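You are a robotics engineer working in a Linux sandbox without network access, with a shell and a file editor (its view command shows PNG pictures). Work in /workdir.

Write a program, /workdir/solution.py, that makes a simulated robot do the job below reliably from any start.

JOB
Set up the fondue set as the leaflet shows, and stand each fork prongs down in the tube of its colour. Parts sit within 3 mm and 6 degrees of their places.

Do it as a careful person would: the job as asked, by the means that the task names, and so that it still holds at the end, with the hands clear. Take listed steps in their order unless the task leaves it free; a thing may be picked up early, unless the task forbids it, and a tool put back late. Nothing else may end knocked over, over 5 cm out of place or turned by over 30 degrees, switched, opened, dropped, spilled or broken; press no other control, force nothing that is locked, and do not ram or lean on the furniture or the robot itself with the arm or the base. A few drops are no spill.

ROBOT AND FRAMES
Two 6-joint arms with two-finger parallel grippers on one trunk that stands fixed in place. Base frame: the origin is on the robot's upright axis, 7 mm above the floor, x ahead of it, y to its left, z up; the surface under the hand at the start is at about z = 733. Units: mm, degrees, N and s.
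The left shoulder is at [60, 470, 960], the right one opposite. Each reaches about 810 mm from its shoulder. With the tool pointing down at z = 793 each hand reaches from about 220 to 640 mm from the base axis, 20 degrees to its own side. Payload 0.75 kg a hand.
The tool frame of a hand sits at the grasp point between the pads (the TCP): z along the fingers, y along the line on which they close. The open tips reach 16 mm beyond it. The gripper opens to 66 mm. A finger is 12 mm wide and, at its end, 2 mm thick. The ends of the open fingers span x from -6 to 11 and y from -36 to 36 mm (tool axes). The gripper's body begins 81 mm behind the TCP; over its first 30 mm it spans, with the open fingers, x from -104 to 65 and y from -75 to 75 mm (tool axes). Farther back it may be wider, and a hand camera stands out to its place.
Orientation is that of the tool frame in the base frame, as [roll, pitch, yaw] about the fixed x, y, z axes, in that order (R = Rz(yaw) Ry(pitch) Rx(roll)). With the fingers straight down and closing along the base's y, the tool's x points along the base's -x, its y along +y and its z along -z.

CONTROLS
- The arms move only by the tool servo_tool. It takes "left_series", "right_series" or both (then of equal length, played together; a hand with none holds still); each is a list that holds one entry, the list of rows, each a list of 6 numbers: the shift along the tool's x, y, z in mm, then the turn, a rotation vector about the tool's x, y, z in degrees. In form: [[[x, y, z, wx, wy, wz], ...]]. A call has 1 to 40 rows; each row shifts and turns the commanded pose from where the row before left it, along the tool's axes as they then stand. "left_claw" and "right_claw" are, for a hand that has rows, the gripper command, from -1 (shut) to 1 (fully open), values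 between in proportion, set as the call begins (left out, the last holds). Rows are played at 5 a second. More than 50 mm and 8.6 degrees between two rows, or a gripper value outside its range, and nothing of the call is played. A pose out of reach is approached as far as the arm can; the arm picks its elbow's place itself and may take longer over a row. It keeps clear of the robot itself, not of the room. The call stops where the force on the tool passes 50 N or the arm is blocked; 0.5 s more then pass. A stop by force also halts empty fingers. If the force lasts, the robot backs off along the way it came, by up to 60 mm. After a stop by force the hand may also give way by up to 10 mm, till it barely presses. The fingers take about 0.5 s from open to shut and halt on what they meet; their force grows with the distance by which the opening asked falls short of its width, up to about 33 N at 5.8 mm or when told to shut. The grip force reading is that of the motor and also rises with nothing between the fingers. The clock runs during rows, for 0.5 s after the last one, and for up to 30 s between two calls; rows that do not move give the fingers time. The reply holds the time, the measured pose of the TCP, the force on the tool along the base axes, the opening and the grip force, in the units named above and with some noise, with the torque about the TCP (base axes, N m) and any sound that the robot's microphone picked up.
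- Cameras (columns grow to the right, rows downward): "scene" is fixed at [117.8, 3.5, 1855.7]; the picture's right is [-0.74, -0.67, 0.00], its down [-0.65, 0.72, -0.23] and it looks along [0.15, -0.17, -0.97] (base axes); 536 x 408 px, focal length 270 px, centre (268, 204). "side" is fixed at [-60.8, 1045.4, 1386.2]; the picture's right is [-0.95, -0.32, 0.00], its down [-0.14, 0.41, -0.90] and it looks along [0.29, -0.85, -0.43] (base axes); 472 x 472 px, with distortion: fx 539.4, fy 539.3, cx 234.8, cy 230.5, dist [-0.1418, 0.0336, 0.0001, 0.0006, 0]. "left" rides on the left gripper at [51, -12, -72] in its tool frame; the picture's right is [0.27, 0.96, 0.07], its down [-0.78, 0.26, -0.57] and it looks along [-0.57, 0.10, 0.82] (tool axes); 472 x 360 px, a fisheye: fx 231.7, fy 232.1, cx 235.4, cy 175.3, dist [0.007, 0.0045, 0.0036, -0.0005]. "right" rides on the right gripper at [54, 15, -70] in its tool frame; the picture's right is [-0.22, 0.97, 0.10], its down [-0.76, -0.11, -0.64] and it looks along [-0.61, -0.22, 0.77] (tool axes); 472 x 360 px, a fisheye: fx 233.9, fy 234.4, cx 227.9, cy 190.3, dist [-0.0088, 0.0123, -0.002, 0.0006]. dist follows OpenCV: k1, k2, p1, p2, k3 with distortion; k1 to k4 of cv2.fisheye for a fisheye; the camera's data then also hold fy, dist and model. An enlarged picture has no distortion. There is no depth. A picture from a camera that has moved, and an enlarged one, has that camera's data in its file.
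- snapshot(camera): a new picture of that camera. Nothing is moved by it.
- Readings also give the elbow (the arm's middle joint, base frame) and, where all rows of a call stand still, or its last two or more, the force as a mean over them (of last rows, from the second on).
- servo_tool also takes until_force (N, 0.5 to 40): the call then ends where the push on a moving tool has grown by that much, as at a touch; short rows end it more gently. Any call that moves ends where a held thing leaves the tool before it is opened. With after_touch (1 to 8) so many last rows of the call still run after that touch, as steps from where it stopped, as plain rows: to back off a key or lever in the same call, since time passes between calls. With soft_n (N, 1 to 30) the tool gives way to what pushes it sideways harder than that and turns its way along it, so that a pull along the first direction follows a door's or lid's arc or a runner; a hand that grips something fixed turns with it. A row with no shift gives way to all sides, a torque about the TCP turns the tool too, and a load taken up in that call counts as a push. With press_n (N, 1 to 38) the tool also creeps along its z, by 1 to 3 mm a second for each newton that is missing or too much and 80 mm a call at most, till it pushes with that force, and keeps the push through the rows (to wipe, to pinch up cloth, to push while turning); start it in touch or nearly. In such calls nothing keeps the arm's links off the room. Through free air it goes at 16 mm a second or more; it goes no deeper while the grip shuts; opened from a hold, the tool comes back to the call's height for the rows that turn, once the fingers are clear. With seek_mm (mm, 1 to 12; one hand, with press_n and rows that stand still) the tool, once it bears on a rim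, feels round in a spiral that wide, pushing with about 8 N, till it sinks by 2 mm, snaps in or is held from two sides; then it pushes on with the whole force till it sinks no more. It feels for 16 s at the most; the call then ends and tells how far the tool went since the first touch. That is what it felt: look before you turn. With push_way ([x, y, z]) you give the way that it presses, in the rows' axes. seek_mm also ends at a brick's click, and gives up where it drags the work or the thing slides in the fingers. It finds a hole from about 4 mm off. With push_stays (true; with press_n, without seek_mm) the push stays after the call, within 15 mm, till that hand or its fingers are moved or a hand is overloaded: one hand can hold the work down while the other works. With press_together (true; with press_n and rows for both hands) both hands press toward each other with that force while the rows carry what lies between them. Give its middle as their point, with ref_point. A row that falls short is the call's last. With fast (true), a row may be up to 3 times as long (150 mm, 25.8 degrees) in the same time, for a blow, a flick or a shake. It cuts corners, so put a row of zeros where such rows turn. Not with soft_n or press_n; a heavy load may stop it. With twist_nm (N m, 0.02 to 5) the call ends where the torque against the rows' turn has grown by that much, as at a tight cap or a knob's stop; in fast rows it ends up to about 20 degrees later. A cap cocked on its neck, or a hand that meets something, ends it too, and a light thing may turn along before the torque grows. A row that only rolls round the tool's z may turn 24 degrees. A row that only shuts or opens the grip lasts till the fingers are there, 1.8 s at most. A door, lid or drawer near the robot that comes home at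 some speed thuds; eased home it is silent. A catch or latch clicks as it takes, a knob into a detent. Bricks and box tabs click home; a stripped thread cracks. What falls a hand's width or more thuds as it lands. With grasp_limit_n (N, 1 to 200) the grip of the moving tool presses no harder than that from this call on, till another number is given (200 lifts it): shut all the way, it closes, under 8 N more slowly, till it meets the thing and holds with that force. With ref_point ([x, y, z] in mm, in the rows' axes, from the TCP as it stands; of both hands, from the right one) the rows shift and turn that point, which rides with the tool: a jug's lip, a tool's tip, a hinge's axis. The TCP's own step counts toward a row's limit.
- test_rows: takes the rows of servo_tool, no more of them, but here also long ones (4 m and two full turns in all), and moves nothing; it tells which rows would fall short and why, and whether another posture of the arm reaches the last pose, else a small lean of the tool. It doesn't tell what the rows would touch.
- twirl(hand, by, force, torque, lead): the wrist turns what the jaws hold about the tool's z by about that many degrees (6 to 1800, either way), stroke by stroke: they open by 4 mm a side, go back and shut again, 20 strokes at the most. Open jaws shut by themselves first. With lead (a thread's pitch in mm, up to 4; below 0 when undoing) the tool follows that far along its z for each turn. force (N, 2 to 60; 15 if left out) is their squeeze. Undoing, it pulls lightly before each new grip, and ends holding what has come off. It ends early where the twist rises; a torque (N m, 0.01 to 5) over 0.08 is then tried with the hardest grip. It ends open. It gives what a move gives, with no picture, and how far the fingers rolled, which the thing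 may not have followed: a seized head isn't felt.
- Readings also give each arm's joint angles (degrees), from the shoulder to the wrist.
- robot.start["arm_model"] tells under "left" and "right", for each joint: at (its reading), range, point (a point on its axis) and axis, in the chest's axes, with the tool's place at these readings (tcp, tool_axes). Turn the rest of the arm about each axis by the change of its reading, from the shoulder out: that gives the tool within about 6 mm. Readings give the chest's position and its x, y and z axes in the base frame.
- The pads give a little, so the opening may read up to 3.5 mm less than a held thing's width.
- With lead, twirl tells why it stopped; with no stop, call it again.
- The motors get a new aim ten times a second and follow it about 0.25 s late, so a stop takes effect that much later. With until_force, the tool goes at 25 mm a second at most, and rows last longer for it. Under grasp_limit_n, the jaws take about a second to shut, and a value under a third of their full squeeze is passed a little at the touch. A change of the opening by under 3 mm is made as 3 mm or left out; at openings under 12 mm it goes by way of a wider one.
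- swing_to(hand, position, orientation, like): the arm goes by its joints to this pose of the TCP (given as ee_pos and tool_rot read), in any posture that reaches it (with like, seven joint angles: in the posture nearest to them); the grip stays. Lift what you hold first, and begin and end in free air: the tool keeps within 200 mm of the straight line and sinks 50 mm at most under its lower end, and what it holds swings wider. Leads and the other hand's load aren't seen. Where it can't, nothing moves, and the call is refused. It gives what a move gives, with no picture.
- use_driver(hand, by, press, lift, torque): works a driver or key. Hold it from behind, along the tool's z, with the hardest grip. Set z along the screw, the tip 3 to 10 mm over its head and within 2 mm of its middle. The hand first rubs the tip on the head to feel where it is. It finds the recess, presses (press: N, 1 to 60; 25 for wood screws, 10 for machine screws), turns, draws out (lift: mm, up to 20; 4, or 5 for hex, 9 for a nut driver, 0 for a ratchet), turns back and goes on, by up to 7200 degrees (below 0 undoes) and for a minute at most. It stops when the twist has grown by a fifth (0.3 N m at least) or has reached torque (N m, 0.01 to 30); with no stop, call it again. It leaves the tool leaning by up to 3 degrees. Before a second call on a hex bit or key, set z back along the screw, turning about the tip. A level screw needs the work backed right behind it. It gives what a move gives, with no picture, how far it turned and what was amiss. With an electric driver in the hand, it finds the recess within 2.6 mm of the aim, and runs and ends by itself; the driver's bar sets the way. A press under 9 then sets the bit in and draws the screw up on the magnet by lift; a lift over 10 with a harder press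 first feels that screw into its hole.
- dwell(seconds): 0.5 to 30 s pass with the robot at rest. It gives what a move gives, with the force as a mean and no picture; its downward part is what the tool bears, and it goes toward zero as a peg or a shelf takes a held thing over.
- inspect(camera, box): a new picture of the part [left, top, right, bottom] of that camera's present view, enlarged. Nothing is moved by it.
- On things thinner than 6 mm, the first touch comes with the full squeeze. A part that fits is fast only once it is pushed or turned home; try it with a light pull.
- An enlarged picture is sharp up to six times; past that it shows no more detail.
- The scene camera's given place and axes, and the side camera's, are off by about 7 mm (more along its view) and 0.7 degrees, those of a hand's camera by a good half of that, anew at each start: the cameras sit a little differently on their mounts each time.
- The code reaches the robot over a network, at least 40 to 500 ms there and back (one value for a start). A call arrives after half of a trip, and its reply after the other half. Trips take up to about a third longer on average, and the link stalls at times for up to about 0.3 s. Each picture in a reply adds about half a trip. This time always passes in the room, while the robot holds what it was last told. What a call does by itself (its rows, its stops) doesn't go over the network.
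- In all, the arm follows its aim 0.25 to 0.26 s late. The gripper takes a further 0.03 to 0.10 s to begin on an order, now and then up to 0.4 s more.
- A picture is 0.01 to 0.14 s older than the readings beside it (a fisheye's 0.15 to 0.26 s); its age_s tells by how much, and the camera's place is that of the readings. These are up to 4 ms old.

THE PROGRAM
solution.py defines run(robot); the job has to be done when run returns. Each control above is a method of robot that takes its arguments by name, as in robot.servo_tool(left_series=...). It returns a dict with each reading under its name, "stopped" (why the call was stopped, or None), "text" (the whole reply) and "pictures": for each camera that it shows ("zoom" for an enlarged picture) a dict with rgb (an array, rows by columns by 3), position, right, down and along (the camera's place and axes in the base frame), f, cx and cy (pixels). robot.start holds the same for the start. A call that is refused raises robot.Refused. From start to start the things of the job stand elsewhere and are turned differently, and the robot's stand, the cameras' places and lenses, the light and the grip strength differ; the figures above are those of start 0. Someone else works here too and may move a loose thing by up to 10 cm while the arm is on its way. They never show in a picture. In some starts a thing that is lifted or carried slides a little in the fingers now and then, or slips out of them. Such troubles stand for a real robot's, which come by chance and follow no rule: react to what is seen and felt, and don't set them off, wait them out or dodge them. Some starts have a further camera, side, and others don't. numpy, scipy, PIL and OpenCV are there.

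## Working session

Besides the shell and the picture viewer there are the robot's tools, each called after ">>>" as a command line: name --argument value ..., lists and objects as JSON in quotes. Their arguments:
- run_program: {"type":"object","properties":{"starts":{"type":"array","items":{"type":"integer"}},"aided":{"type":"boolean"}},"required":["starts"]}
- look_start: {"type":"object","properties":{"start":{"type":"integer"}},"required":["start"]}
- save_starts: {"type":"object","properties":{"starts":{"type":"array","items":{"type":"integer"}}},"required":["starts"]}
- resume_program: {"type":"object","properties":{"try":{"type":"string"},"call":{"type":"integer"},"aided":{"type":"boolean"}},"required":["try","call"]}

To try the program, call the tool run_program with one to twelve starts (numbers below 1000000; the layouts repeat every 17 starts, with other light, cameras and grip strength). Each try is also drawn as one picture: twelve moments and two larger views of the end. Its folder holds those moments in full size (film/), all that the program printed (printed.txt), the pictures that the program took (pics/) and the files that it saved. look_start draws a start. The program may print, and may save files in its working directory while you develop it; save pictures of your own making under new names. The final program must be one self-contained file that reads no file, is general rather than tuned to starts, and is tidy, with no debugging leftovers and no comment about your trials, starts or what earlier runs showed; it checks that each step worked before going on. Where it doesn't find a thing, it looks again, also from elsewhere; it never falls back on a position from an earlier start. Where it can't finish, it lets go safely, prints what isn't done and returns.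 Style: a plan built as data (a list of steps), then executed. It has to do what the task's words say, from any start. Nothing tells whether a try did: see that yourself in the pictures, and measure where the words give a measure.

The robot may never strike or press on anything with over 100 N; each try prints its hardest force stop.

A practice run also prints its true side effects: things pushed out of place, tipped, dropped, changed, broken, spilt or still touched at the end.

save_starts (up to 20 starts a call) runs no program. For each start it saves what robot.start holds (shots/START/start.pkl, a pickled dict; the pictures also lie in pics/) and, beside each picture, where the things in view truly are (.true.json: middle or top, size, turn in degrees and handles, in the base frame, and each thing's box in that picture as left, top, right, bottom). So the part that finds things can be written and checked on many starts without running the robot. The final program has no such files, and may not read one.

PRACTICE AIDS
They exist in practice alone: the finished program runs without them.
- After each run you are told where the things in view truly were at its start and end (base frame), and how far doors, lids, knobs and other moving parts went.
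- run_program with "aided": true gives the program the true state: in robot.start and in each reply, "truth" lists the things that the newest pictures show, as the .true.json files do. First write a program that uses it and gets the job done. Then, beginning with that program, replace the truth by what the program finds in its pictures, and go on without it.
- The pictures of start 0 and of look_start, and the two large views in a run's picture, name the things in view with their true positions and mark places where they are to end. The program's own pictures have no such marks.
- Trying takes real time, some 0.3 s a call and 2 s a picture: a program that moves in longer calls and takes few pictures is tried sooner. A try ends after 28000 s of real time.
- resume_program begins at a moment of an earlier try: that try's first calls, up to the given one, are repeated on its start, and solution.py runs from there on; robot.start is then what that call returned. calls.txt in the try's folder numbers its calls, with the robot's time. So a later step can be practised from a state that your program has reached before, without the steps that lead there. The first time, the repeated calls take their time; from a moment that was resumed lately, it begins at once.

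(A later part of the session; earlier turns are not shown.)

```bash
cd /workdir && cat src/i_plan.py
```

```text
# ---------------------------------------------------------------------------
# Planning: grasps, places to set a thing down, routes and viewpoints
# ---------------------------------------------------------------------------

AMPLE = 45.0        # more room than this doesn't count
HOVER = 45.0        # how high over a grasp the hand comes and goes
RELEASE = 12.0      # how far the fingers open to let go
REACH = 703.0       # how far from a shoulder the slab's seat may lie
ELBOW_ROOM = 12.0   # how much more room the other arm is given than things are


def room(obstacles, points, radii=0.0):
    """For each row of points, the least room between them and the obstacles (shapes with their poses)."""
    spots, radii = points.reshape(-1, 3), np.broadcast_to(radii, points.shape[:-1]).ravel()
    least, columns = np.full(len(spots), AMPLE), np.ascontiguousarray(spots.T)
    for shape, place in obstacles:
        corners, near = apply(place, shape.corners), np.ones(len(spots), bool)
        for values, low, high in zip(columns, corners.min(0) - AMPLE, corners.max(0) + AMPLE):
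            near &= (values + radii > low) & (values - radii < high)
        if near.any():
            least[near] = np.minimum(least[near], shape.distance(apply(inverse(place), spots[near])) - radii[near])
    return least.reshape(points.shape[:-1]).min(-1)


def crowding(spare):
    return 2.5 * (1 - np.minimum(spare / 14, 1)) ** 2


def cheapest_few(costs, count):
    """The flat indices of the lowest costs, as far as these are finite."""
    return np.argsort(costs, None)[:min(count, np.isfinite(costs).sum())]


def carried(poses, points):
    """The points as they lie for each of the poses."""
    return points @ poses[:, :3, :3].transpose(0, 2, 1) + poses[:, None, :3, 3]


@dataclass
class Move:
    """One pick and place. The thing is gripped as if it were turned by spin, which leaves it as it was."""
    cost: float
    arm: Arm
    grasp: Grasp
    spin: np.ndarray
    spot: np.ndarray        # where it is set down for another grasp, if it can't go to its place at once
    track: tuple = ()       # the places that it passes, if it is dragged there


class Planner:
    def __init__(self, world):
        self.world = world
        self.ground = None

    def mark_ground(self):
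        """Notes the outline round the things as they first lie: within it there is surely table."""
        points = np.vstack([apply(inverse(self.world.table.pose) @ thing.pose, thing.kind.points)
                            for thing in self.world.others() if thing is not self.world.leaflet])
        self.ground = cv2.convexHull(points[:, :2].astype(np.float32))

    def obstacles(self, apart=None):
        return [(thing.shape, thing.pose) for thing in self.world.others(apart)]

    def clearance(self, arm, tools, opening, apart=None, load=None):
        """The room that the arm, with a load at its pose in the hand, has to things and to the table."""
        points, radii = hand_points(round(opening))
        if load:
            points = np.vstack([points, apply(load.local, load.kind.points)])
            radii = np.pad(radii, (0, len(load.kind.points)))
        points, links = carried(tools, points), arm.links_at(tools)
        things, other = self.obstacles(apart), self.world.other_arm(arm).claim()
        around = np.min([room(things + [(MOUNT, HERE)], points, radii), room(things, links, ARM_RADIUS),
                         room(other, points, radii + ELBOW_ROOM), room(other, links, ARM_RADIUS + ELBOW_ROOM)], 0)
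        return around, (points[..., 2] - radii).min(1) - self.world.table.pose[2, 3]

    @staticmethod
    def effort(arm, tools, rise, mass, slack=0.0):
        """The strain at poses of the tool and at a height over them; fingers that don't close level add to it."""
        low, high = arm.joints_for(tools), arm.joints_for(shift(z=rise) @ tools)
        return (np.maximum(strain(low, slack), strain(high, slack + 2))
                + burden(low, mass) + 15 * tools[..., 2, 1] ** 2)

    def grasp_costs(self, arm, thing, place, costs, rise=HOVER):
        """Adds to the cost of each grasp its cost at a place, in one row for each spin."""
        kind = thing.kind
        tools = place @ kind.turns[:, None] @ kind.grips
        costs = costs + self.effort(arm, tools, rise, kind.mass)
        costs[costs > np.sort(costs, 0)[:12][-1]] = np.inf
        openings = np.array([grasp.opening for grasp in kind.grasps])
        for opening in np.unique(openings):
            chosen = np.isfinite(costs) & (openings == opening)
            if chosen.any():
                around, over = self.clearance(arm, tools[chosen], opening, thing)
                around = np.minimum(around, self.clearance(arm, shift(z=rise) @ tools[chosen], opening, thing)[0] - 5)
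                points, radii = hand_points(round(opening))
                own = room([(kind.shape, place)], carried(tools[chosen], points), radii)
                costs[chosen] += np.where((around > 0.2) & (over > -2) & (own > 1),
                                          crowding(around) - 0.7 * np.minimum(over, 0), np.inf)
        return costs

    @staticmethod
    def blindness(arm, kind):
        """For each grasp, a cost for how little of the held part the hand's camera sees, and how nearly edge on."""
        places = np.linalg.inv(kind.grips)
        if kind.slender:
            return 25.0 * ~arm.faces(places[:, :3, 3])
        eye = arm.camera.local[:3, 3]
        shares = np.array([(arm.faces(points) & ~whole_fingers(round(grasp.width)).hides(points, eye)).mean()
                           for grasp, points in zip(kind.grasps, carried(places, thin_out(kind.points, 10)))])
        elevations = unit(carried(kind.grips, eye[None])[:, 0] - kind.points[:, 2].max() * UP)[:, 2]
        return 4 * (1 - shares / shares.max()) ** 2 + 7 * kind.level * np.maximum(1 - elevations / 0.42, 0) ** 2

    def move_for(self, thing, target, rise, shunned=()):
        """The best way to bring a thing to its target, or else to a place from which that can be done."""
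        kind, picks, puts, moves = thing.kind, {}, {}, []
        own = np.array([grasp.cost + 1.5 * sum(grasp is other for other in shunned) for grasp in kind.grasps])
        for arm in self.world.arms:
            picks[arm] = self.grasp_costs(arm, thing, thing.pose, own)
            puts[arm] = self.grasp_costs(arm, thing, target, self.blindness(arm, kind), rise).min(0)
            moves.append(self.cheapest(arm, kind, picks[arm] + puts[arm]))
        if min(move.cost for move in moves) > 6:
            starts, ends = {arm: picks[arm].min(0) for arm in picks}, {arm: puts[arm] + own for arm in puts}
            lies_flat = kind.thin and thing.parent is self.world.table and thing.local[2, 3] < 4
            for spot in self.spots(thing, (starts, ends), 32 if lies_flat else 8):
                onward = 4 + min(self.grasp_costs(arm, thing, spot, ends[arm]).min() for arm in ends)
                for arm, costs in picks.items():
                    usable = np.where(np.isfinite(starts[arm]), onward, np.inf)
                    downs = self.grasp_costs(arm, thing, shift(z=5 * kind.thin) @ spot, usable)
                    moves.append(self.cheapest(arm, kind, costs + downs.min(0), spot))
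                    if lies_flat and tilt_of(spot) > 3:
                        moves += itertools.islice(self.drags(arm, thing, spot, costs[:, None] + downs - RISKY), 1)
        best = min(moves, key=lambda move: move.cost)
        if np.isinf(best.cost):
            raise Trouble(f"there is no way to grip the {thing.name} and to put it in its place")
        return best

    @staticmethod
    def raised(kind, grasp):
        """A grasp of a flat, round thing, turned about the far edge until the near one is well off the table."""
        x, y, _ = apply(grasp.at, TIPS)
        hinge = turn(2, math.degrees(math.atan2(y, x))) @ shift(kind.points[:, 0].min())
        return hinge @ turn(1, -16) @ inverse(hinge) @ grasp.at

    def drags(self, arm, thing, spot, costs):
        """The ways, best first, to drag a raised thing to where it is propped up; costs are for each pair of spins."""
        kind = thing.kind
        firsts, lasts = (place @ kind.turns[:, None] @ kind.grips for place in (thing.pose, spot))
        ways, heights = lasts - firsts[:, None], lasts[..., 2, :3] @ TIPS + lasts[..., 2, 3]
        costs = costs + np.linalg.norm(ways[..., 3], axis=-1) / 80 + 2 * np.linalg.norm(ways[..., 1], axis=-1) ** 2
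        costs[:, (heights < spot[2, 3] + 1) | [grasp.firm for grasp in kind.grasps]] = np.inf
        for bow, index in itertools.product((0, 60, -60, 130, -130), cheapest_few(costs, 6)):
            first, last, k = np.unravel_index(index, costs.shape)
            grasp, start, place = kind.grasps[k], thing.pose @ kind.turns[first], spot @ kind.turns[last]
            end = flat(*place[:2, 3], start[2, 3], yaw_of(place))
            track = (shift(*bow * unit(np.cross((end - start)[:3, 3], UP))) @ blend(start, end, 0.5), end)
            corners = np.array([start, *track]) @ self.raised(kind, grasp)
            tools = np.array([blend(a, b, share) for a, b in zip(corners, corners[1:]) for share in np.r_[1:9] / 8])
            if (arm.allows(arm.joints_for(tools)).all()
                    and room(self.obstacles(thing), carried(tools @ inverse(grasp.at), kind.points[::4])).min() > 3
                    and self.clearance(arm, tools, grasp.width, thing)[0].min() > 3):
                yield Move(costs[first, last, k] + abs(bow) / 60, arm, grasp, kind.turns[first], place, track)

    def slab_move(self):
        """A move that slides the slab nearer, if it lies beyond reach."""
        slab, arms = self.world.slab, self.world.arms
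        places = np.array([HERE, *(polar(45, angle) for angle in range(0, 360, 10))]) @ slab.pose
        reaches = np.min([np.linalg.norm((places @ SEAT - arm.shoulder)[:, :2, 3], axis=1) for arm in arms], 0)
        if reaches[0] < REACH:
            return None
        around = [(thing.shape, thing.pose) for thing in self.world.others(slab) if thing.parent is not slab]
        spot = places[np.argmin(reaches / 10 + crowding(room(around, carried(places, SLAB.points))))]
        return self.slide_for(slab, spot)

    def slide_for(self, thing, spot):
        """The best way, if there is one, to slide a thing to a spot that is close by."""
        own = np.array([grasp.cost for grasp in thing.kind.grasps])
        best = min((self.cheapest(arm, thing.kind, self.grasp_costs(arm, thing, thing.pose, own), spot)
                    for arm in self.world.arms), key=lambda move: move.cost)
        return best if np.isfinite(best.cost) else None

    @staticmethod
    def cheapest(arm, kind, costs, spot=None):
        spin, k = np.unravel_index(costs.argmin(), costs.shape)
        return Move(costs[spin, k], arm, kind.grasps[k], kind.turns[spin], spot)

    def flat_places(self, kind, width):
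        """Poses in which a thing lies on the table."""
        rest, corners = kind.rests[0], self.ground[:, 0]
        period, middle = kind.period if tilt_of(rest) < 45 else 360, apply(rest, kind.shape.middle)
        grid = map(np.arange, corners.min(0), corners.max(0), (15 if width > 50 else 25, 25))
        return [self.world.table.pose @ flat(x, y, 0, yaw) @ shift(*-middle[:2]) @ rest
                for x, y in itertools.product(*grid)
                if cv2.pointPolygonTest(self.ground, (float(x), float(y)), True) > 0.12 * width + 8
                for yaw in np.arange(0, period or 1, 20)]

    @staticmethod
    def propped_places(kind, width, prop, corner):
        """Poses in which a thin round thing leans on a block's edge or corner, so that fingers can reach below it."""
        (*extent, height), radius, outline, places = corner, width / 2, kind.points[:, :2], []
        for middle in itertools.product(range(-240, 241, 10), repeat=2):
            if 13 < radius - norm(np.maximum(np.abs(middle) - extent, 0)) < 36:
                borne = outline[(np.abs(outline + middle) < extent).all(1)]
                x, y = -unit(borne.mean(0))
                slope = height / (radius - (borne @ (x, y)).max())
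                at = flat(*middle, radius * slope, math.degrees(math.atan2(y, x))) @ turn(1, math.degrees(slope))
                places += [prop.pose @ at @ turn(2, yaw) for yaw in np.arange(0, kind.period, 12)]
        return places

    def free_places(self, thing):
        """Poses in which a thing can be set down, and a cost for how tight or awkward each one is."""
        world, kind, corners, found = self.world, thing.kind, self.ground[:, 0], []
        width, points = np.ptp(apply(kind.rests[0], kind.points)[:, :2], axis=0).min(), thin_out(kind.points, 15)
        inward = unit(np.diff(corners, axis=0, append=corners[:1])[:, ::-1] * [-1, 1])
        choices = [(self.flat_places(kind, width), None, RISKY * kind.thin)]
        choices += [(self.propped_places(kind, width, prop, corner), prop, cost)
                    for prop, corner, cost in ((world.slab, SLAB_CORNER, 0), (world.block, BLOCK_CORNER, 6))
                    if kind.thin and prop.located]
        for choice, prop, cost in choices:
            beside = [(other.shape, other.pose) for other in world.others(thing) if other is not prop] + [(MOUNT, HERE)]
            for places in np.array_split(np.reshape(choice, (-1, 4, 4)), len(choice) // 500 + 1):
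                outlines = carried(places, points)
                overhang = ((corners * inward).sum(1) - outlines[..., :2] @ inward.T).max((1, 2), initial=0)
                space = room(beside, outlines)
                if prop:
                    space = np.minimum(space, room(self.obstacles(thing), outlines + 20 * UP))
                costs = cost + 2 * (1 - space / AMPLE) ** 2 + (overhang / 35) ** 2
                keep = (space > 12) & (overhang < 0.3 * width + 4)
                found.append((places[keep], costs[keep]))
        return [np.concatenate(column) for column in zip(*found)]

    def spots(self, thing, moves, count):
        """Free places that promise easy moves, each move given as the costs of the grasps for each arm."""
        kind, (places, bounds) = thing.kind, self.free_places(thing)
        grips = kind.turns[:, None] @ kind.grips
        lying = kind.rests[0] @ grips
        spins, grasps = np.nonzero((lying[..., 2, 2] < -0.3) & (np.abs(lying[..., 2, 1]) < 0.1))
        for move in moves:
            least = np.full(len(places), np.inf)
            for arm, costs in move.items():
                usable = np.isin(grasps, cheapest_few(costs, 16))
                for spin, grasp in zip(spins[usable], grasps[usable]):
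                    efforts = self.effort(arm, places @ grips[spin, grasp], HOVER, kind.mass)
                    least = np.minimum(least, costs[grasp] + efforts)
            bounds += least
        chosen = []
        while len(chosen) < count and np.isfinite(bounds).any():
            chosen.append(places[bounds.argmin()])
            ways = np.linalg.norm(places - chosen[-1], axis=1)
            bounds[ways[:, 3] + 41 * np.linalg.norm(ways[:, :3], axis=1) < 45] = np.inf
        return chosen

    def place_for(self, arm, places, rise, costs=0.0):
        """The place, among these, to which the hand best brings what it holds."""
        tools = places @ inverse(arm.held.local)
        costs = costs + self.effort(arm, tools, rise, arm.held.kind.mass, 4)
        best = cheapest_few(costs, 80)
        if len(best):
            around, over = self.clearance(arm, tools[best], min(arm.opening + RELEASE, WIDEST), arm.held)
            costs = np.where((around > -3) & (over > -14), costs[best] + crowding(around) - np.minimum(over, 0) / 3,
                             np.inf)
            if np.isfinite(costs.min()):
                return places[best[costs.argmin()]]
        raise Trouble(f"the {arm.held.name} can't be put down the way it is held")

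    def hoist(self, arm):
        """The corners of the way on which a hand lifts what it has just gripped. If that is nearly
        too much for the shoulder, the hand is drawn in as soon as the load is off its support."""
        start, thing = arm.hand.pose, arm.held
        low = shift(z=12) @ start
        draws = np.array([shift(*polar(-distance, arm.joints[0] + angle)[:3, 3])
                          for distance in (15, 30, 40) for angle in (0, -25, 25, -50, 50)])
        spare = np.minimum(*[self.clearance(arm, (HERE + share * (draws - HERE)) @ low, arm.opening, thing, thing)[0]
                             for share in (0.5, 1)])
        costs = burden(arm.joints_for(draws @ low), arm.mass) + np.linalg.norm(draws[:, :3, 3], axis=1) / 25
        costs += np.where(spare > 4, crowding(spare), np.inf)
        if costs.min() > burden(arm.joints, arm.mass):
            return [shift(z=HOVER) @ start]
        draw = draws[costs.argmin()]
        return [low, draw @ low, draw @ shift(z=HOVER) @ start]

    @staticmethod
    def ways(arm, goal, shares):
        """Rows of poses from the hand to the goal: by the joints, or for a level load turning about the upright."""
        start = arm.hand.pose
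        path = arm.joints + shares[:, None] * (arm.joints_for(goal) - arm.joints)
        found = [np.array([arm.tool_at(q) for q in path])]
        if arm.held and arm.held.kind.level:
            x, y, z = (np.array([start[:3, 3], goal[:3, 3]]) - arm.shoulder[:3, 3]).T
            first, last = np.c_[np.hypot(x, y), np.degrees(np.arctan2(y, x)), z]
            twist = yaw_of(goal @ inverse(start))
            for angle in (twist - math.copysign(360, twist), twist):
                found.insert(0, np.array([
                    pose((arm.shoulder @ polar(*(first + share * (last - first))))[:3, 3],
                         (turn(2, share * angle) @ blend(start, turn(2, -twist) @ goal, share))[:3, :3])
                    for share in shares]))
        return found

    def doubt(self, arm):
        """By how many millimetres the hand may be off against the things."""
        return math.sqrt(np.trace(self.world.belief.doubt(arm.hand, self.world.slab)[:3, :3]))

    def route(self, arm, goal):
        """Joint readings, one for each row, that lead the hand and its load to the goal with room to spare."""
        steps, wanted, tried = np.linspace(0, 1, 31), min(20 + 1.5 * self.doubt(arm), AMPLE - 1), []
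        timings = [t ** 2 * (3 - 2 * t) for t in (steps, np.clip(1.6 * steps - 0.35, 0, 1))]
        for way in (way for shares in timings for way in self.ways(arm, goal, shares)):
            outward = unit((way[:, :3, 3] - arm.shoulder[:3, 3]) * [1, 1, 0])
            for rise, draw in sorted(itertools.product((0, 25, 55, 95, 150, 220, 300), (0, 60, 140)), key=sum):
                tools = way.copy()
                tools[:, :3, 3] += np.sin(np.pi * steps)[:, None] * (rise * UP - draw * outward)
                path = arm.joints_for(tools)
                if not arm.allows(path).all() or np.abs(np.diff(path, axis=0)).max() > 30:
                    continue
                spare = np.minimum(*self.clearance(arm, tools, max(arm.opening, arm.claw), arm.held, arm.held))
                away = np.linalg.norm(tools[:, None, :3, 3] - tools[[0, -1], :3, 3], axis=2)
                need = np.minimum((spare[[0, -1]] - 1.5 + 0.25 * away).min(1), wanted)
                if (spare >= need).all():
                    return self.paced(arm, tools, path)
                tried.append(((spare - np.minimum(need, 6)).min(), len(tried), tools, path))
        if not tried or max(tried)[0] < 0:
            raise NoWay(f"the {arm.side} arm finds no free way")
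        return self.paced(arm, *max(tried)[2:])

    @staticmethod
    def paced(arm, tools, path):
        gaps = np.array([gap(a, b) for a, b in zip(tools, tools[1:])])
        efforts = np.max([gaps[:, 0], 5.5 * gaps[:, 1], 4.5 * np.abs(np.diff(path, axis=0)).max(1)], 0) / arm.pace
        marks = np.r_[0, np.cumsum(efforts + 1e-6)]
        return np.transpose([np.interp(eased(int(marks[-1]) + 1) * marks[-1], marks, q) for q in path.T])

    def viewpoints(self, arm, points, distances, seen_from=(), apart=None, along=np.zeros(3)):
        """Poses of the hand from which its camera sees the points. The best come first: those that are
        unlike the ones it has had, and that look along a given line."""
        aim = shift(*points.mean(0))
        tools = np.array([aim @ turn(2, heading) @ turn(1, 180 - lean) @ turn(2, roll) @ shift(20, 0, -distance)
                          for lean in (10, 25, 40, 55, 68) for heading in range(0, 360, 20)
                          for roll in range(-120, 121, 40) for distance in distances])
        joints = arm.joints_for(tools)
        costs = strain(joints) + burden(joints, 0) + np.abs(joints - arm.joints).max(1) / 150
        costs += np.linalg.norm(tools[:, :3, 3] - aim[:3, 3], axis=1) / 150
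        costs += 8 * (1 - abs(tools[:, :3, 2] @ along)) ** 2
        for other in seen_from:
            costs += 4 * np.exp(-np.linalg.norm((joints - other) * [1, 1, 1, 1, 1.5, 0.6], axis=1) / 50)
        best = cheapest_few(costs, 150)
        if not len(best):
            return []
        spare = np.minimum(*self.clearance(arm, shift(z=-1.5 * self.doubt(arm)) @ tools[best], arm.claw))
        best, obstacles = best[spare > 30][:60], self.obstacles(apart) + self.world.other_arm(arm).body()
        for k in best:
            eye = (tools[k] @ arm.camera.local)[:3, 3]
            hidden = [shape.hides(apply(inverse(at), points), apply(inverse(at), eye)) for shape, at in obstacles]
            costs[k] += 8 * np.any(hidden, 0).mean()
        return tools[best[np.argsort(costs[best])]]
```

```bash
cd /workdir && cat src/j_work.py
```

```text
# ---------------------------------------------------------------------------
# Skills: calibrating, finding, picking, placing and recovering
# ---------------------------------------------------------------------------

# Where a part is offered in turn until it goes in: along and across the hand, in units of the step's play.
OFFERS = ((0, 0), (0, 0), (1, 0), (-1, 0), (0, 1), (0, -1), (2, 0), (-2, 0), (0, 2), (0, -2), (3, 0), (-3, 0))
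# The parts of the table at which a hand's camera looks for a thing that doesn't show from above.
LOOKOUTS = ((420, -200), (420, 150), (400, -480), (400, 400), (620, -300), (620, 100))


@dataclass(eq=False)
class Step:
    """One part and its place on the slab."""
    text: str
    parts: list             # any loose one of these serves
    place: np.ndarray
    depth: float            # how far the part sinks into, or over, what takes it
    stage: int = 0          # the steps of one stage may come in any order
    guides: tuple = ()      # the steps whose parts take this one
    after: tuple = ()       # other steps that have to be done first
    play: float = 1.0       # by how many millimetres an offer is moved after one that failed
    allowed: tuple = (3.0, 6.0)     # how far off, and how far turned, it may seem; more if its place holds it captive
    part: Thing = None      # the part that is in the place
    riders: tuple = ()      # the steps whose parts are resting on it
    tries: int = 0
    done: bool = False

    def error(self):
        """How far the part is from its place, as a share of what is allowed."""
        off, kind = inverse(self.place) @ self.part.local, self.part.kind
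        yaw = wrap(yaw_of(off), kind.period) if kind.period and not kind.slender else 0.0
        aside = max(norm(apply(off - HERE, share * kind.shape.middle * [1, 1, 0])[:2]) for share in (0, 1))
        distance = math.hypot(aside, max(off[2, 3], 0.3 * -off[2, 3]))
        return max(distance / self.allowed[0], math.hypot(tilt_of(off), yaw) / self.allowed[1])

    def passes(self):
        """Whether the part is well within its limits; with each try, less is asked."""
        return self.error() < 0.6 + 0.05 * self.tries


class Worker:
    def __init__(self, robot):
        self.robot, self.world = robot, World(robot)
        self.planner = Planner(self.world)
        self.shunned = []       # the grasps that were tried since a step last went well
        self.slides_left = 4

    # Getting about

    @staticmethod
    def parking(arm):
        return flat(230, 680 * arm.sign, 1080, 50 * arm.sign) @ turn(1, 180)

    def go(self, arm, tool):
        if not arm.friction.plausible:
            arm.regain()
        path, arm.ceiling = self.planner.route(arm, tool), -np.inf
        arm.follow(path)

    def travel(self, arm, tool):
        """Takes a hand to a pose; the other one gets out of the way unless it holds something."""
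        other = self.world.other_arm(arm)
        if not other.held:
            self.park(other)
        self.go(arm, tool)
        arm.ceiling = tool[2, 3]

    def park(self, *arms):
        """Parks these hands, the highest first."""
        for arm in sorted(arms, key=lambda arm: -arm.hand.pose[2, 3]):
            if not arm.parked:
                self.go(arm, self.parking(arm))
                arm.parked = True

    def swing_away(self, arm):
        """Parks a hand that is high above the table, from any posture."""
        arm.swing(self.parking(arm))
        arm.parked = True

    def go_to_see(self, arm, points, distances, seen_from=(), apart=None, along=np.zeros(3)):
        views = self.planner.viewpoints(arm, points, distances, seen_from, apart, along)
        if len(views):
            self.travel(arm, views[0])
        return len(views) > 0

    # Finding things

    def prepare(self):
        """Finds the things and calibrates the arms; returns the tube of each colour."""
        world = self.world
        for arm in world.arms:
            self.swing_away(arm)
        world.survey()
        self.locate([world.slab])
        for arm in world.arms:
            self.calibrate(arm)
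        shot = self.look_over()
        self.locate([world.slab])
        self.planner.mark_ground()
        return world.tube_colours(shot)

    def calibrate(self, arm):
        """Learns how the camera sits from the fingers, and the errors of the joints from views of the slab."""
        world, seen_from, misses = self.world, [], 0
        while len(seen_from) < 3 + misses:
            points = apply(world.slab.pose, SLAB.points)
            if not self.go_to_see(arm, points[::20], (170, 230, 300), seen_from, world.slab):
                break
            if not seen_from:
                self.find_mount(arm)
                arm.grip(WIDEST)
            seen_from.append(arm.joints)
            shot = world.shots(arm, points, 1)[0]
            fit = world.measure(shot, world.slab, news=False)
            if fit.score > SEEN + max(0.06 - 0.03 * misses, 0):
                world.absorb(shot, world.slab, fit)
            elif (misses := misses + 1) > 3 or not world.still_there(world.slab):
                raise Trouble("the slab isn't where it was")

    def find_mount(self, arm):
        """Fits the fingers at three openings, and takes the fit that agrees best with the other two."""
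        world, found = self.world, []
        for opening in (30, 42, 54):
            arm.grip(opening, 5)
            ends = [(x, y * (opening / 2 + 6), z) for x, z in ((-8, 0), (10, FINGER_TIP + 12)) for y in (-1, 1)]
            shot = world.shots(arm, apply(arm.hand.pose, ends), 1)[0]
            sighting = Sighting(shot.image, seen_fingers(arm.opening))
            found.append((shot, sighting.fit(shot.back @ arm.hand.pose, world.belief.doubt(arm.hand, arm.camera), 16)))
        shot, fit = min(found, key=lambda entry: sum(gap(entry[1].at, other.at)[0] for _, other in found))
        if not fit.good:
            raise Trouble(f"the {arm.side} camera doesn't show the fingers")
        world.absorb(shot, arm.hand, fit)

    def locate(self, parts):
        """One of these that is loose and whose place is known; if there is none, the hands' cameras search."""
        world, parts = self.world, [part for part in parts if not part.seated]
        for x, y in LOOKOUTS:
            if any(part.located for part in parts):
                break
            arm = next(arm for arm in world.arms if arm.sign * y > 0)
            area = apply(world.table.pose, [(x + dx, y + dy, 0) for dx in (-60, 60) for dy in (-60, 60)])
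            if self.go_to_see(arm, area, (260, 330)):
                world.search(world.top_shot_by(arm), parts)
        found = [part for part in parts if part.located]
        if not found:
            raise Trouble(f"the {parts[0].name} is nowhere to be seen")
        return found[0]

    @staticmethod
    def near(thing, point, reach=110):
        points = apply(thing.pose, thing.kind.points)
        return points[np.linalg.norm(points - point, axis=1) < reach]

    # Picking

    def look_at_loose(self, arm, thing, tool):
        """Measures a thing that is about to be gripped; if it doesn't show, it may lie higher, lower or askew."""
        world = self.world
        holders = [(world.block, world.nudge(world.block))] if thing.parent is world.block else []
        askew = loose((3, 3, 8, 6, 6, 0), upright_at(thing.pose, thing.shape.middle))
        for jolt in (world.nudge(thing), world.nudge(thing) + askew):
            if world.look(arm, self.near(thing, tool[:3, 3]), holders + [(thing, jolt)])[thing].good:
                return
        thing.missed.append(thing.middle)
        raise Trouble(f"the {thing.name} isn't where it was")

    def seize(self, thing, move):
        """Brings the fingers round a thing and shuts them."""
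        arm, grasp = move.arm, move.grasp

        def tool():
            return thing.pose @ move.spin @ grasp.at

        arm.claw = grasp.opening
        self.travel(arm, shift(z=HOVER) @ tool())
        self.look_at_loose(arm, thing, tool())
        arm.hover(tool(), TIPS, 13, 1.5)
        self.look_at_loose(arm, thing, tool())
        arm.hover(tool(), TIPS, 4, 1.2)
        if arm.sink(tool(), TIPS) > 3.2:
            raise Trouble(f"the fingers don't get down to the {thing.name}")
        arm.grip(0)
        if arm.empty or not -4.5 < arm.opening - grasp.width < 3:
            arm.grip(grasp.opening)
            thing.missed.append(thing.middle)
            raise Trouble(f"the fingers didn't close on the {thing.name}")

    def draw_in_slab(self):
        """Slides the slab nearer if it has been pushed out of the arms' reach."""
        world, slab = self.world, self.locate([self.world.slab])
        while self.slides_left and (move := self.planner.slab_move()):
            self.slides_left -= 1
            self.seize(slab, move)
            arm, start = move.arm, move.arm.hand.pose
            with contextlib.suppress(Trouble):
                arm.straight(move.spot @ inverse(slab.pose) @ start, 3)
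                arm.relax()
            arm.grip(move.grasp.opening)
            slab.put(world.table, shift(*arm.offset(start, TIPS)[:2]) @ slab.local, loose((5, 5, 0.2, 0.1, 0.1, 6)))
            self.recover()
            self.look_over()
            self.locate([slab])

    def pick(self, thing, move):
        arm = move.arm
        self.seize(thing, move)
        self.take(arm, thing, move)
        *corners, top = self.planner.hoist(arm)
        arm.straight(top, 0.3 * arm.pace, corners)
        self.look_in_hand(arm)

    def drag(self, thing, move):
        """Raises one side of a thing that lies flat, and drags it to where that side is propped up."""
        arm = move.arm
        self.seize(thing, move)
        self.take(arm, thing, move)
        arm.load(thing.kind.mass / 2)
        *corners, end = np.array([thing.pose, *move.track]) @ self.planner.raised(thing.kind, move.grasp)
        arm.straight(end, 7, corners)
        with contextlib.suppress(Trouble):
            arm.sink(move.spot @ move.grasp.at, TIPS, 2)
        self.leave(arm, move.spot)

    def take(self, arm, thing, move):
        """From now on the thing rides in the hand. The pads have centred it, and may have turned a thin wall."""
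        local, spin = inverse(arm.hand.pose) @ thing.pose @ move.spin, adjoint(inverse(move.spin))
        doubt = spin @ self.world.belief.doubt(thing, arm.hand) @ spin.T
        doubt += loose((0.4, 0.6, 0.4, 1, 0.5, 1 if move.grasp.width > 6 else 3.5), move.grasp.at @ shift(z=10))
        local[1, 3] -= (local @ move.grasp.at)[1, 3]
        arm.held, arm.source = thing, (thing.parent, thing.pose)
        thing.put(arm.hand, local, doubt)
        thing.seated, thing.missed = False, []
        arm.load(thing.kind.mass)

    @staticmethod
    def slide(arm):
        """The covariance of a slide in the fingers. A fork's swing can be told only if its prongs are in view."""
        thing = arm.held
        turns = (1, 5 if arm.faces(thing.local[None, :3, 3])[0] else 0.7, 1) if thing.kind.slender else (3, 5, 1.5)
        return loose((3, 0.4, 3, *turns), inverse(thing.local) @ shift(z=10))

    def look_in_hand(self, arm):
        thing, slide = arm.held, self.slide(arm)
        sinking = loose((0, 0, 12, 0, 0, 0), upright_at(thing.pose, thing.shape.middle))
        for reach, jolt in ((110, slide), (155, 6 * slide), (155, 3 * slide + sinking)):
            if self.world.look(arm, self.near(thing, arm.hand.pose[:3, 3], reach), [(thing, jolt)])[thing].good:
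                return
        raise Trouble(f"the {thing.name} doesn't sit in the hand as it should")

    # Placing

    def set_down(self, arm, places, costs=0.0):
        """Sets the held thing down at the best of these places on the table."""
        thing, place = arm.held, self.planner.place_for(arm, places, 35, costs)
        self.travel(arm, shift(z=35) @ place @ inverse(thing.local))
        fit = self.world.look(arm, self.near(thing, arm.hand.pose[:3, 3], 190), [(thing, self.slide(arm))])[thing]
        tool = self.planner.place_for(arm, place[None], 35) @ inverse(thing.local)
        if fit.good:
            arm.hover(tool, TIPS, 8, 3)
        if arm.sink(tool, TIPS, -1) > 15 and fit.good:
            raise Trouble(f"the {thing.name} doesn't get down to the table")
        self.leave(arm, place)

    def leave(self, arm, place):
        """Lets go of a thing that has been set down, and measures how it has settled."""
        thing = arm.held
        self.let_go(arm, place, self.world.table)
        self.world.look(arm, self.near(thing, arm.hand.pose[:3, 3], 190), [(thing, self.world.nudge(thing))])

    def target_of(self, step):
        """The step's place, shifted toward the parts that take it."""
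        shifts = [(guide.part.local - guide.place)[:2, 3] for guide in step.guides]
        return self.world.slab.pose @ shift(*np.mean([(0, 0), *shifts], 0)) @ step.place

    def look_at_place(self, arm, step, height):
        """Measures the held part, and then its foot against what takes it, with every camera that is near."""
        world, thing, slide = self.world, arm.held, self.slide(arm)
        takers, found = [world.slab] + [guide.part for guide in step.guides], set()
        if thing.kind.slender:
            self.look_in_hand(arm)
        reach, around, slide = (50, 30, 0.3 * slide) if thing.kind.slender else (190, 80, slide)
        lookers = [looker for looker in (world.other_arm(arm), arm) if not looker.parked]
        for looker in lookers:
            points = np.vstack([self.near(thing, thing.pose[:3, 3] + max(step.depth - height, 0) * UP, reach),
                                self.near(world.slab, apply(self.target_of(step), step.depth * UP), around)])
            things = [(taker, None if taker in found else world.nudge(taker, 2, 1)) for taker in takers]
            fits = world.look(looker, points, things + [(thing, slide)])
            found |= {seen for seen, fit in fits.items() if fit.good}
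        if found.isdisjoint(takers) and not fits[world.slab].hidden:
            raise Trouble("the slab isn't where it was")
        if thing not in found:
            self.look_in_hand(arm)

    def post_spotter(self, arm, place):
        """Brings the other hand to where its camera will see the foot of the held part at this place."""
        world, spotter, outline = self.world, self.world.other_arm(arm), arm.held.kind.points
        points = apply(place, outline[outline[:, 2] < 65])
        with contextlib.suppress(NoWay):
            if self.go_to_see(spotter, points[some(len(points), 40)], (200, 260, 320), apart=arm.held,
                              along=arm.hand.pose[:3, 1]):
                world.look(spotter, self.near(world.slab, place[:3, 3], 200), [(world.slab, None)], 1)

    @staticmethod
    def entered(thing, target, depth):
        """Whether a part is down in what takes it, and neither caught on its rim nor beside it."""
        rises = apply(thing.pose - target, thing.kind.sole)[:, 2]
        return rises.max() < np.clip(0.7 * depth, 4.5, 10) and norm(apply(thing.pose - target, depth * UP)[:2]) < 7

    def insert(self, arm, step):
        """Brings the held part down into its place and lets go."""
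        thing, rise, target = arm.held, step.depth + 25, self.target_of(step)
        spin = inverse(target) @ self.planner.place_for(arm, target @ thing.kind.turns, rise)

        def aim(along=0, across=0):
            tool = self.target_of(step) @ spin @ inverse(thing.local)
            aside = step.play * (across * tool[:3, 1] + along * np.cross(tool[:3, 1], UP))
            return shift(*aside[:2]) @ tool, thing.local[:3, 3]

        self.travel(arm, shift(z=rise) @ aim()[0])
        self.post_spotter(arm, shift(z=step.depth + 5) @ target @ spin)
        self.look_at_place(arm, step, rise)
        for offer in OFFERS:
            self.planner.place_for(arm, (self.target_of(step) @ spin)[None], rise)
            arm.hover(*aim(), step.depth + 7, 1.5)
            self.look_at_place(arm, step, step.depth + 7)
            arm.hover(*aim(*offer), step.depth + 2.5, 0.7)
            height = arm.sink(*aim(*offer), min(0.15 * step.depth, 3))
            if height < 15:
                self.look_at_place(arm, step, height)
                if self.entered(thing, self.target_of(step) @ spin, step.depth):
                    break
        else:
            raise Trouble(f"the {thing.name} doesn't go into its place")
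        self.centre(arm, step, aim)
        self.let_go(arm, self.target_of(step) @ spin, self.world.slab)

    def centre(self, arm, step, aim):
        """Eases the held part, which is down in its place, to the middle of it. A heavy one is slid there."""
        kind = arm.held.kind
        for lift, tolerance in zip((2, 3.5, 4.5), min(step.allowed[0] / 3, 3) * np.array([1.0, 1.3, 1.6])):
            if kind.mass > 0.15:
                arm.load(0.4 * kind.mass)
                arm.ease(*aim(), 0.7 * tolerance)
            else:
                arm.hover(*aim(), lift, 0.7 * tolerance, 5, free=False)
            arm.sink(*aim(), 0.4)
            if kind.level:
                self.look_at_place(arm, step, 0)
            if norm(arm.offset(*aim())[:2]) < tolerance:
                break

    def let_go(self, arm, target, onto):
        """Opens the fingers and lifts the hand clear."""
        thing = arm.held
        arm.load(0.0)
        turned = turn(2, yaw_of(thing.pose @ inverse(target))) @ target
        place = pose([*thing.pose[:2, 3], target[2, 3]], turned[:3, :3])
        arm.held, doubt = None, 0.3 + 0.12 * tilt_of(place) * thing.kind.thin
        thing.put(onto, inverse(onto.pose) @ place, loose((0, 0, doubt, doubt, doubt, 0), upright_at(place, (0, 0, 0))))
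        thing.loosen(self.world.nudge(thing, 1, 1.5))
        arm.grip(min(arm.opening + RELEASE, WIDEST))
        top = apply(place, thing.kind.points)[:, 2].max()
        arm.straight(shift(z=max(HOVER, top + 20 - apply(arm.hand.pose, TIPS)[2])) @ arm.hand.pose, 10)

    def look_at_seated(self, arm, thing, place):
        """Measures a part that was put in its place, from other sides if a camera misses it."""
        world, seen_from = self.world, []
        if thing.kind.slender:
            thing.loosen(loose((1, 1, 0.5, 3, 3, 10), shift(z=25)))
        settling = loose((3, 3, 3, 3, 3, 3 if thing.kind.period else 0))
        while True:
            points = self.near(thing, thing.middle)
            fits = [world.look(looker, points, [(world.slab, None), (thing, settling)])[thing]
                    for looker in (world.other_arm(arm), arm) if not looker.parked]
            disputed = any(fit.score < SEEN / 2 and not fit.hidden for fit in fits) and not seen_from
            if any(fit.good for fit in fits) and not disputed:
                self.bed(thing, place)
                return
            seen_from.append(arm.joints)
            if len(seen_from) > 2 or not self.go_to_see(arm, points[::5], (110, 160), seen_from, thing):
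                thing.lose()
                raise Trouble(f"the {thing.name} didn't stay in its place")

    def bed(self, thing, place):
        """A part that seems to be about as low as its place, or lower, rests on what takes it."""
        if thing.local[2, 3] - place[2, 3] < 1.2:
            at = shift(z=place[2, 3] - thing.local[2, 3]) @ thing.local
            self.world.belief.absorb(thing, self.world.slab, at, np.diag([0, 0, 10, 0, 0, 0]))

    def recheck(self, step):
        """Whether a part that seemed to be out of its place passes when it is seen from near by."""
        thing = step.part
        arm = min(self.world.arms, key=lambda arm: gap(arm.shoulder, thing.pose)[0])
        thing.loosen(self.world.nudge(thing, 1, 1.5))
        if self.go_to_see(arm, self.near(thing, thing.middle)[::5], (110, 160), apart=thing):
            self.look_at_seated(arm, thing, step.place)
        return step.passes()

    def straighten(self, step):
        """Turns a part in its place, together with the parts that rest on it."""
        world, move = self.world, self.planner.slide_for(step.part, self.target_of(step))
        if not move:
            raise Trouble(f"there is no way to grip the {step.part.name}")
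        arm = move.arm
        self.seize(step.part, move)
        arm.hover(self.target_of(step) @ move.grasp.at, TIPS, 0, 0.6, 4, free=False)
        arm.relax()
        arm.grip(move.grasp.opening)
        change, parts = step.place @ inverse(step.part.local), [each.part for each in (step, *step.riders)]
        for part in parts:
            part.put(world.slab, change @ part.local, world.nudge(part, 1, 2))
        self.back_off(arm)
        shown = [(world.slab, None)] + [(part, world.nudge(part, 2, 4)) for part in parts if part.kind.has_handle]
        world.look(arm, self.near(step.part, step.part.middle), shown)

    def install(self, step):
        """Carries out one step, by way of the table if no single grasp serves."""
        self.draw_in_slab()
        if step.part and self.recheck(step):
            return
        if step.riders:
            self.straighten(step)
            return
        thing = step.part or self.locate(step.parts)
        for _ in range(4):
            self.park(*self.world.arms)
            move = self.planner.move_for(thing, self.target_of(step), step.depth + 25, self.shunned)
            self.shunned.append(move.grasp)
            if move.spot is None:
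                self.pick(thing, move)
                self.insert(move.arm, step)
                self.look_at_seated(move.arm, thing, step.place)
                thing.seated, step.part, self.shunned = True, thing, []
                return
            if move.track:
                self.drag(thing, move)
            else:
                self.pick(thing, move)
                self.set_down(move.arm, move.spot @ thing.kind.turns)
            self.shunned.pop()
        raise Trouble(f"the {thing.name} doesn't come within reach of its place")

    # Recovering

    def look_over(self):
        self.park(*self.world.arms)
        return self.world.survey()

    @staticmethod
    def back_off(arm):
        """Lifts a hand to the height from which it came down, and notes if it has lost its load."""
        if arm.held and arm.empty:
            arm.load(0.0)
            arm.held.lose()
            arm.held = None
        if not arm.held and not arm.claw:
            arm.grip(arm.opening + RELEASE)
        rise, arm.ceiling = arm.ceiling - arm.hand.pose[2, 3], -np.inf
        if rise > 5:
            arm.straight(shift(z=rise) @ arm.hand.pose, 10)

    def put_back(self, arm):
        """Sets the held thing down where it was taken, or on free table near there."""
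        thing, (support, source) = arm.held, arm.source
        places, costs = self.planner.free_places(thing)
        costs += np.linalg.norm(carried(places, thing.shape.middle[None])[:, 0] - apply(source, thing.shape.middle),
                                axis=1) / 150
        if support is self.world.table:
            places, costs = np.concatenate([places, [source]]), np.append(costs, 0)
        turns = thing.kind.turns
        self.set_down(arm, (places[:, None] @ turns).reshape(-1, 4, 4), np.repeat(costs, len(turns)))

    def recover(self):
        """After a trouble: both hands empty and parked."""
        arms = sorted((arm for arm in self.world.arms if not arm.parked), key=lambda arm: bool(arm.held))
        for arm in arms:
            self.back_off(arm)
        for arm in arms:
            if arm.held:
                self.put_back(arm)
            self.park(arm)

    def retreat(self):
        """The last resort: a hand lowers what it holds until it bears on something, lets go, rises and swings away."""
        for arm in self.world.arms:
            start, table = arm.hand.pose, self.world.table.pose[2, 3]
            if arm.held:
                thing = arm.held
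                with contextlib.suppress(Trouble):
                    arm.sink(shift(z=table - apply(thing.pose, thing.kind.points)[:, 2].min()) @ start, TIPS)
                arm.load(0.0)
                arm.held = None
                thing.put(self.world.table, inverse(self.world.table.pose) @ thing.pose, loose((5, 5, 5, 5, 5, 5)))
                arm.grip(arm.opening + RELEASE)
            if not arm.parked:
                with contextlib.suppress(Trouble):
                    for rise in np.arange(40, table + 320 - start[2, 3], 40):
                        arm.straight(shift(z=rise) @ start)
                self.swing_away(arm)
```

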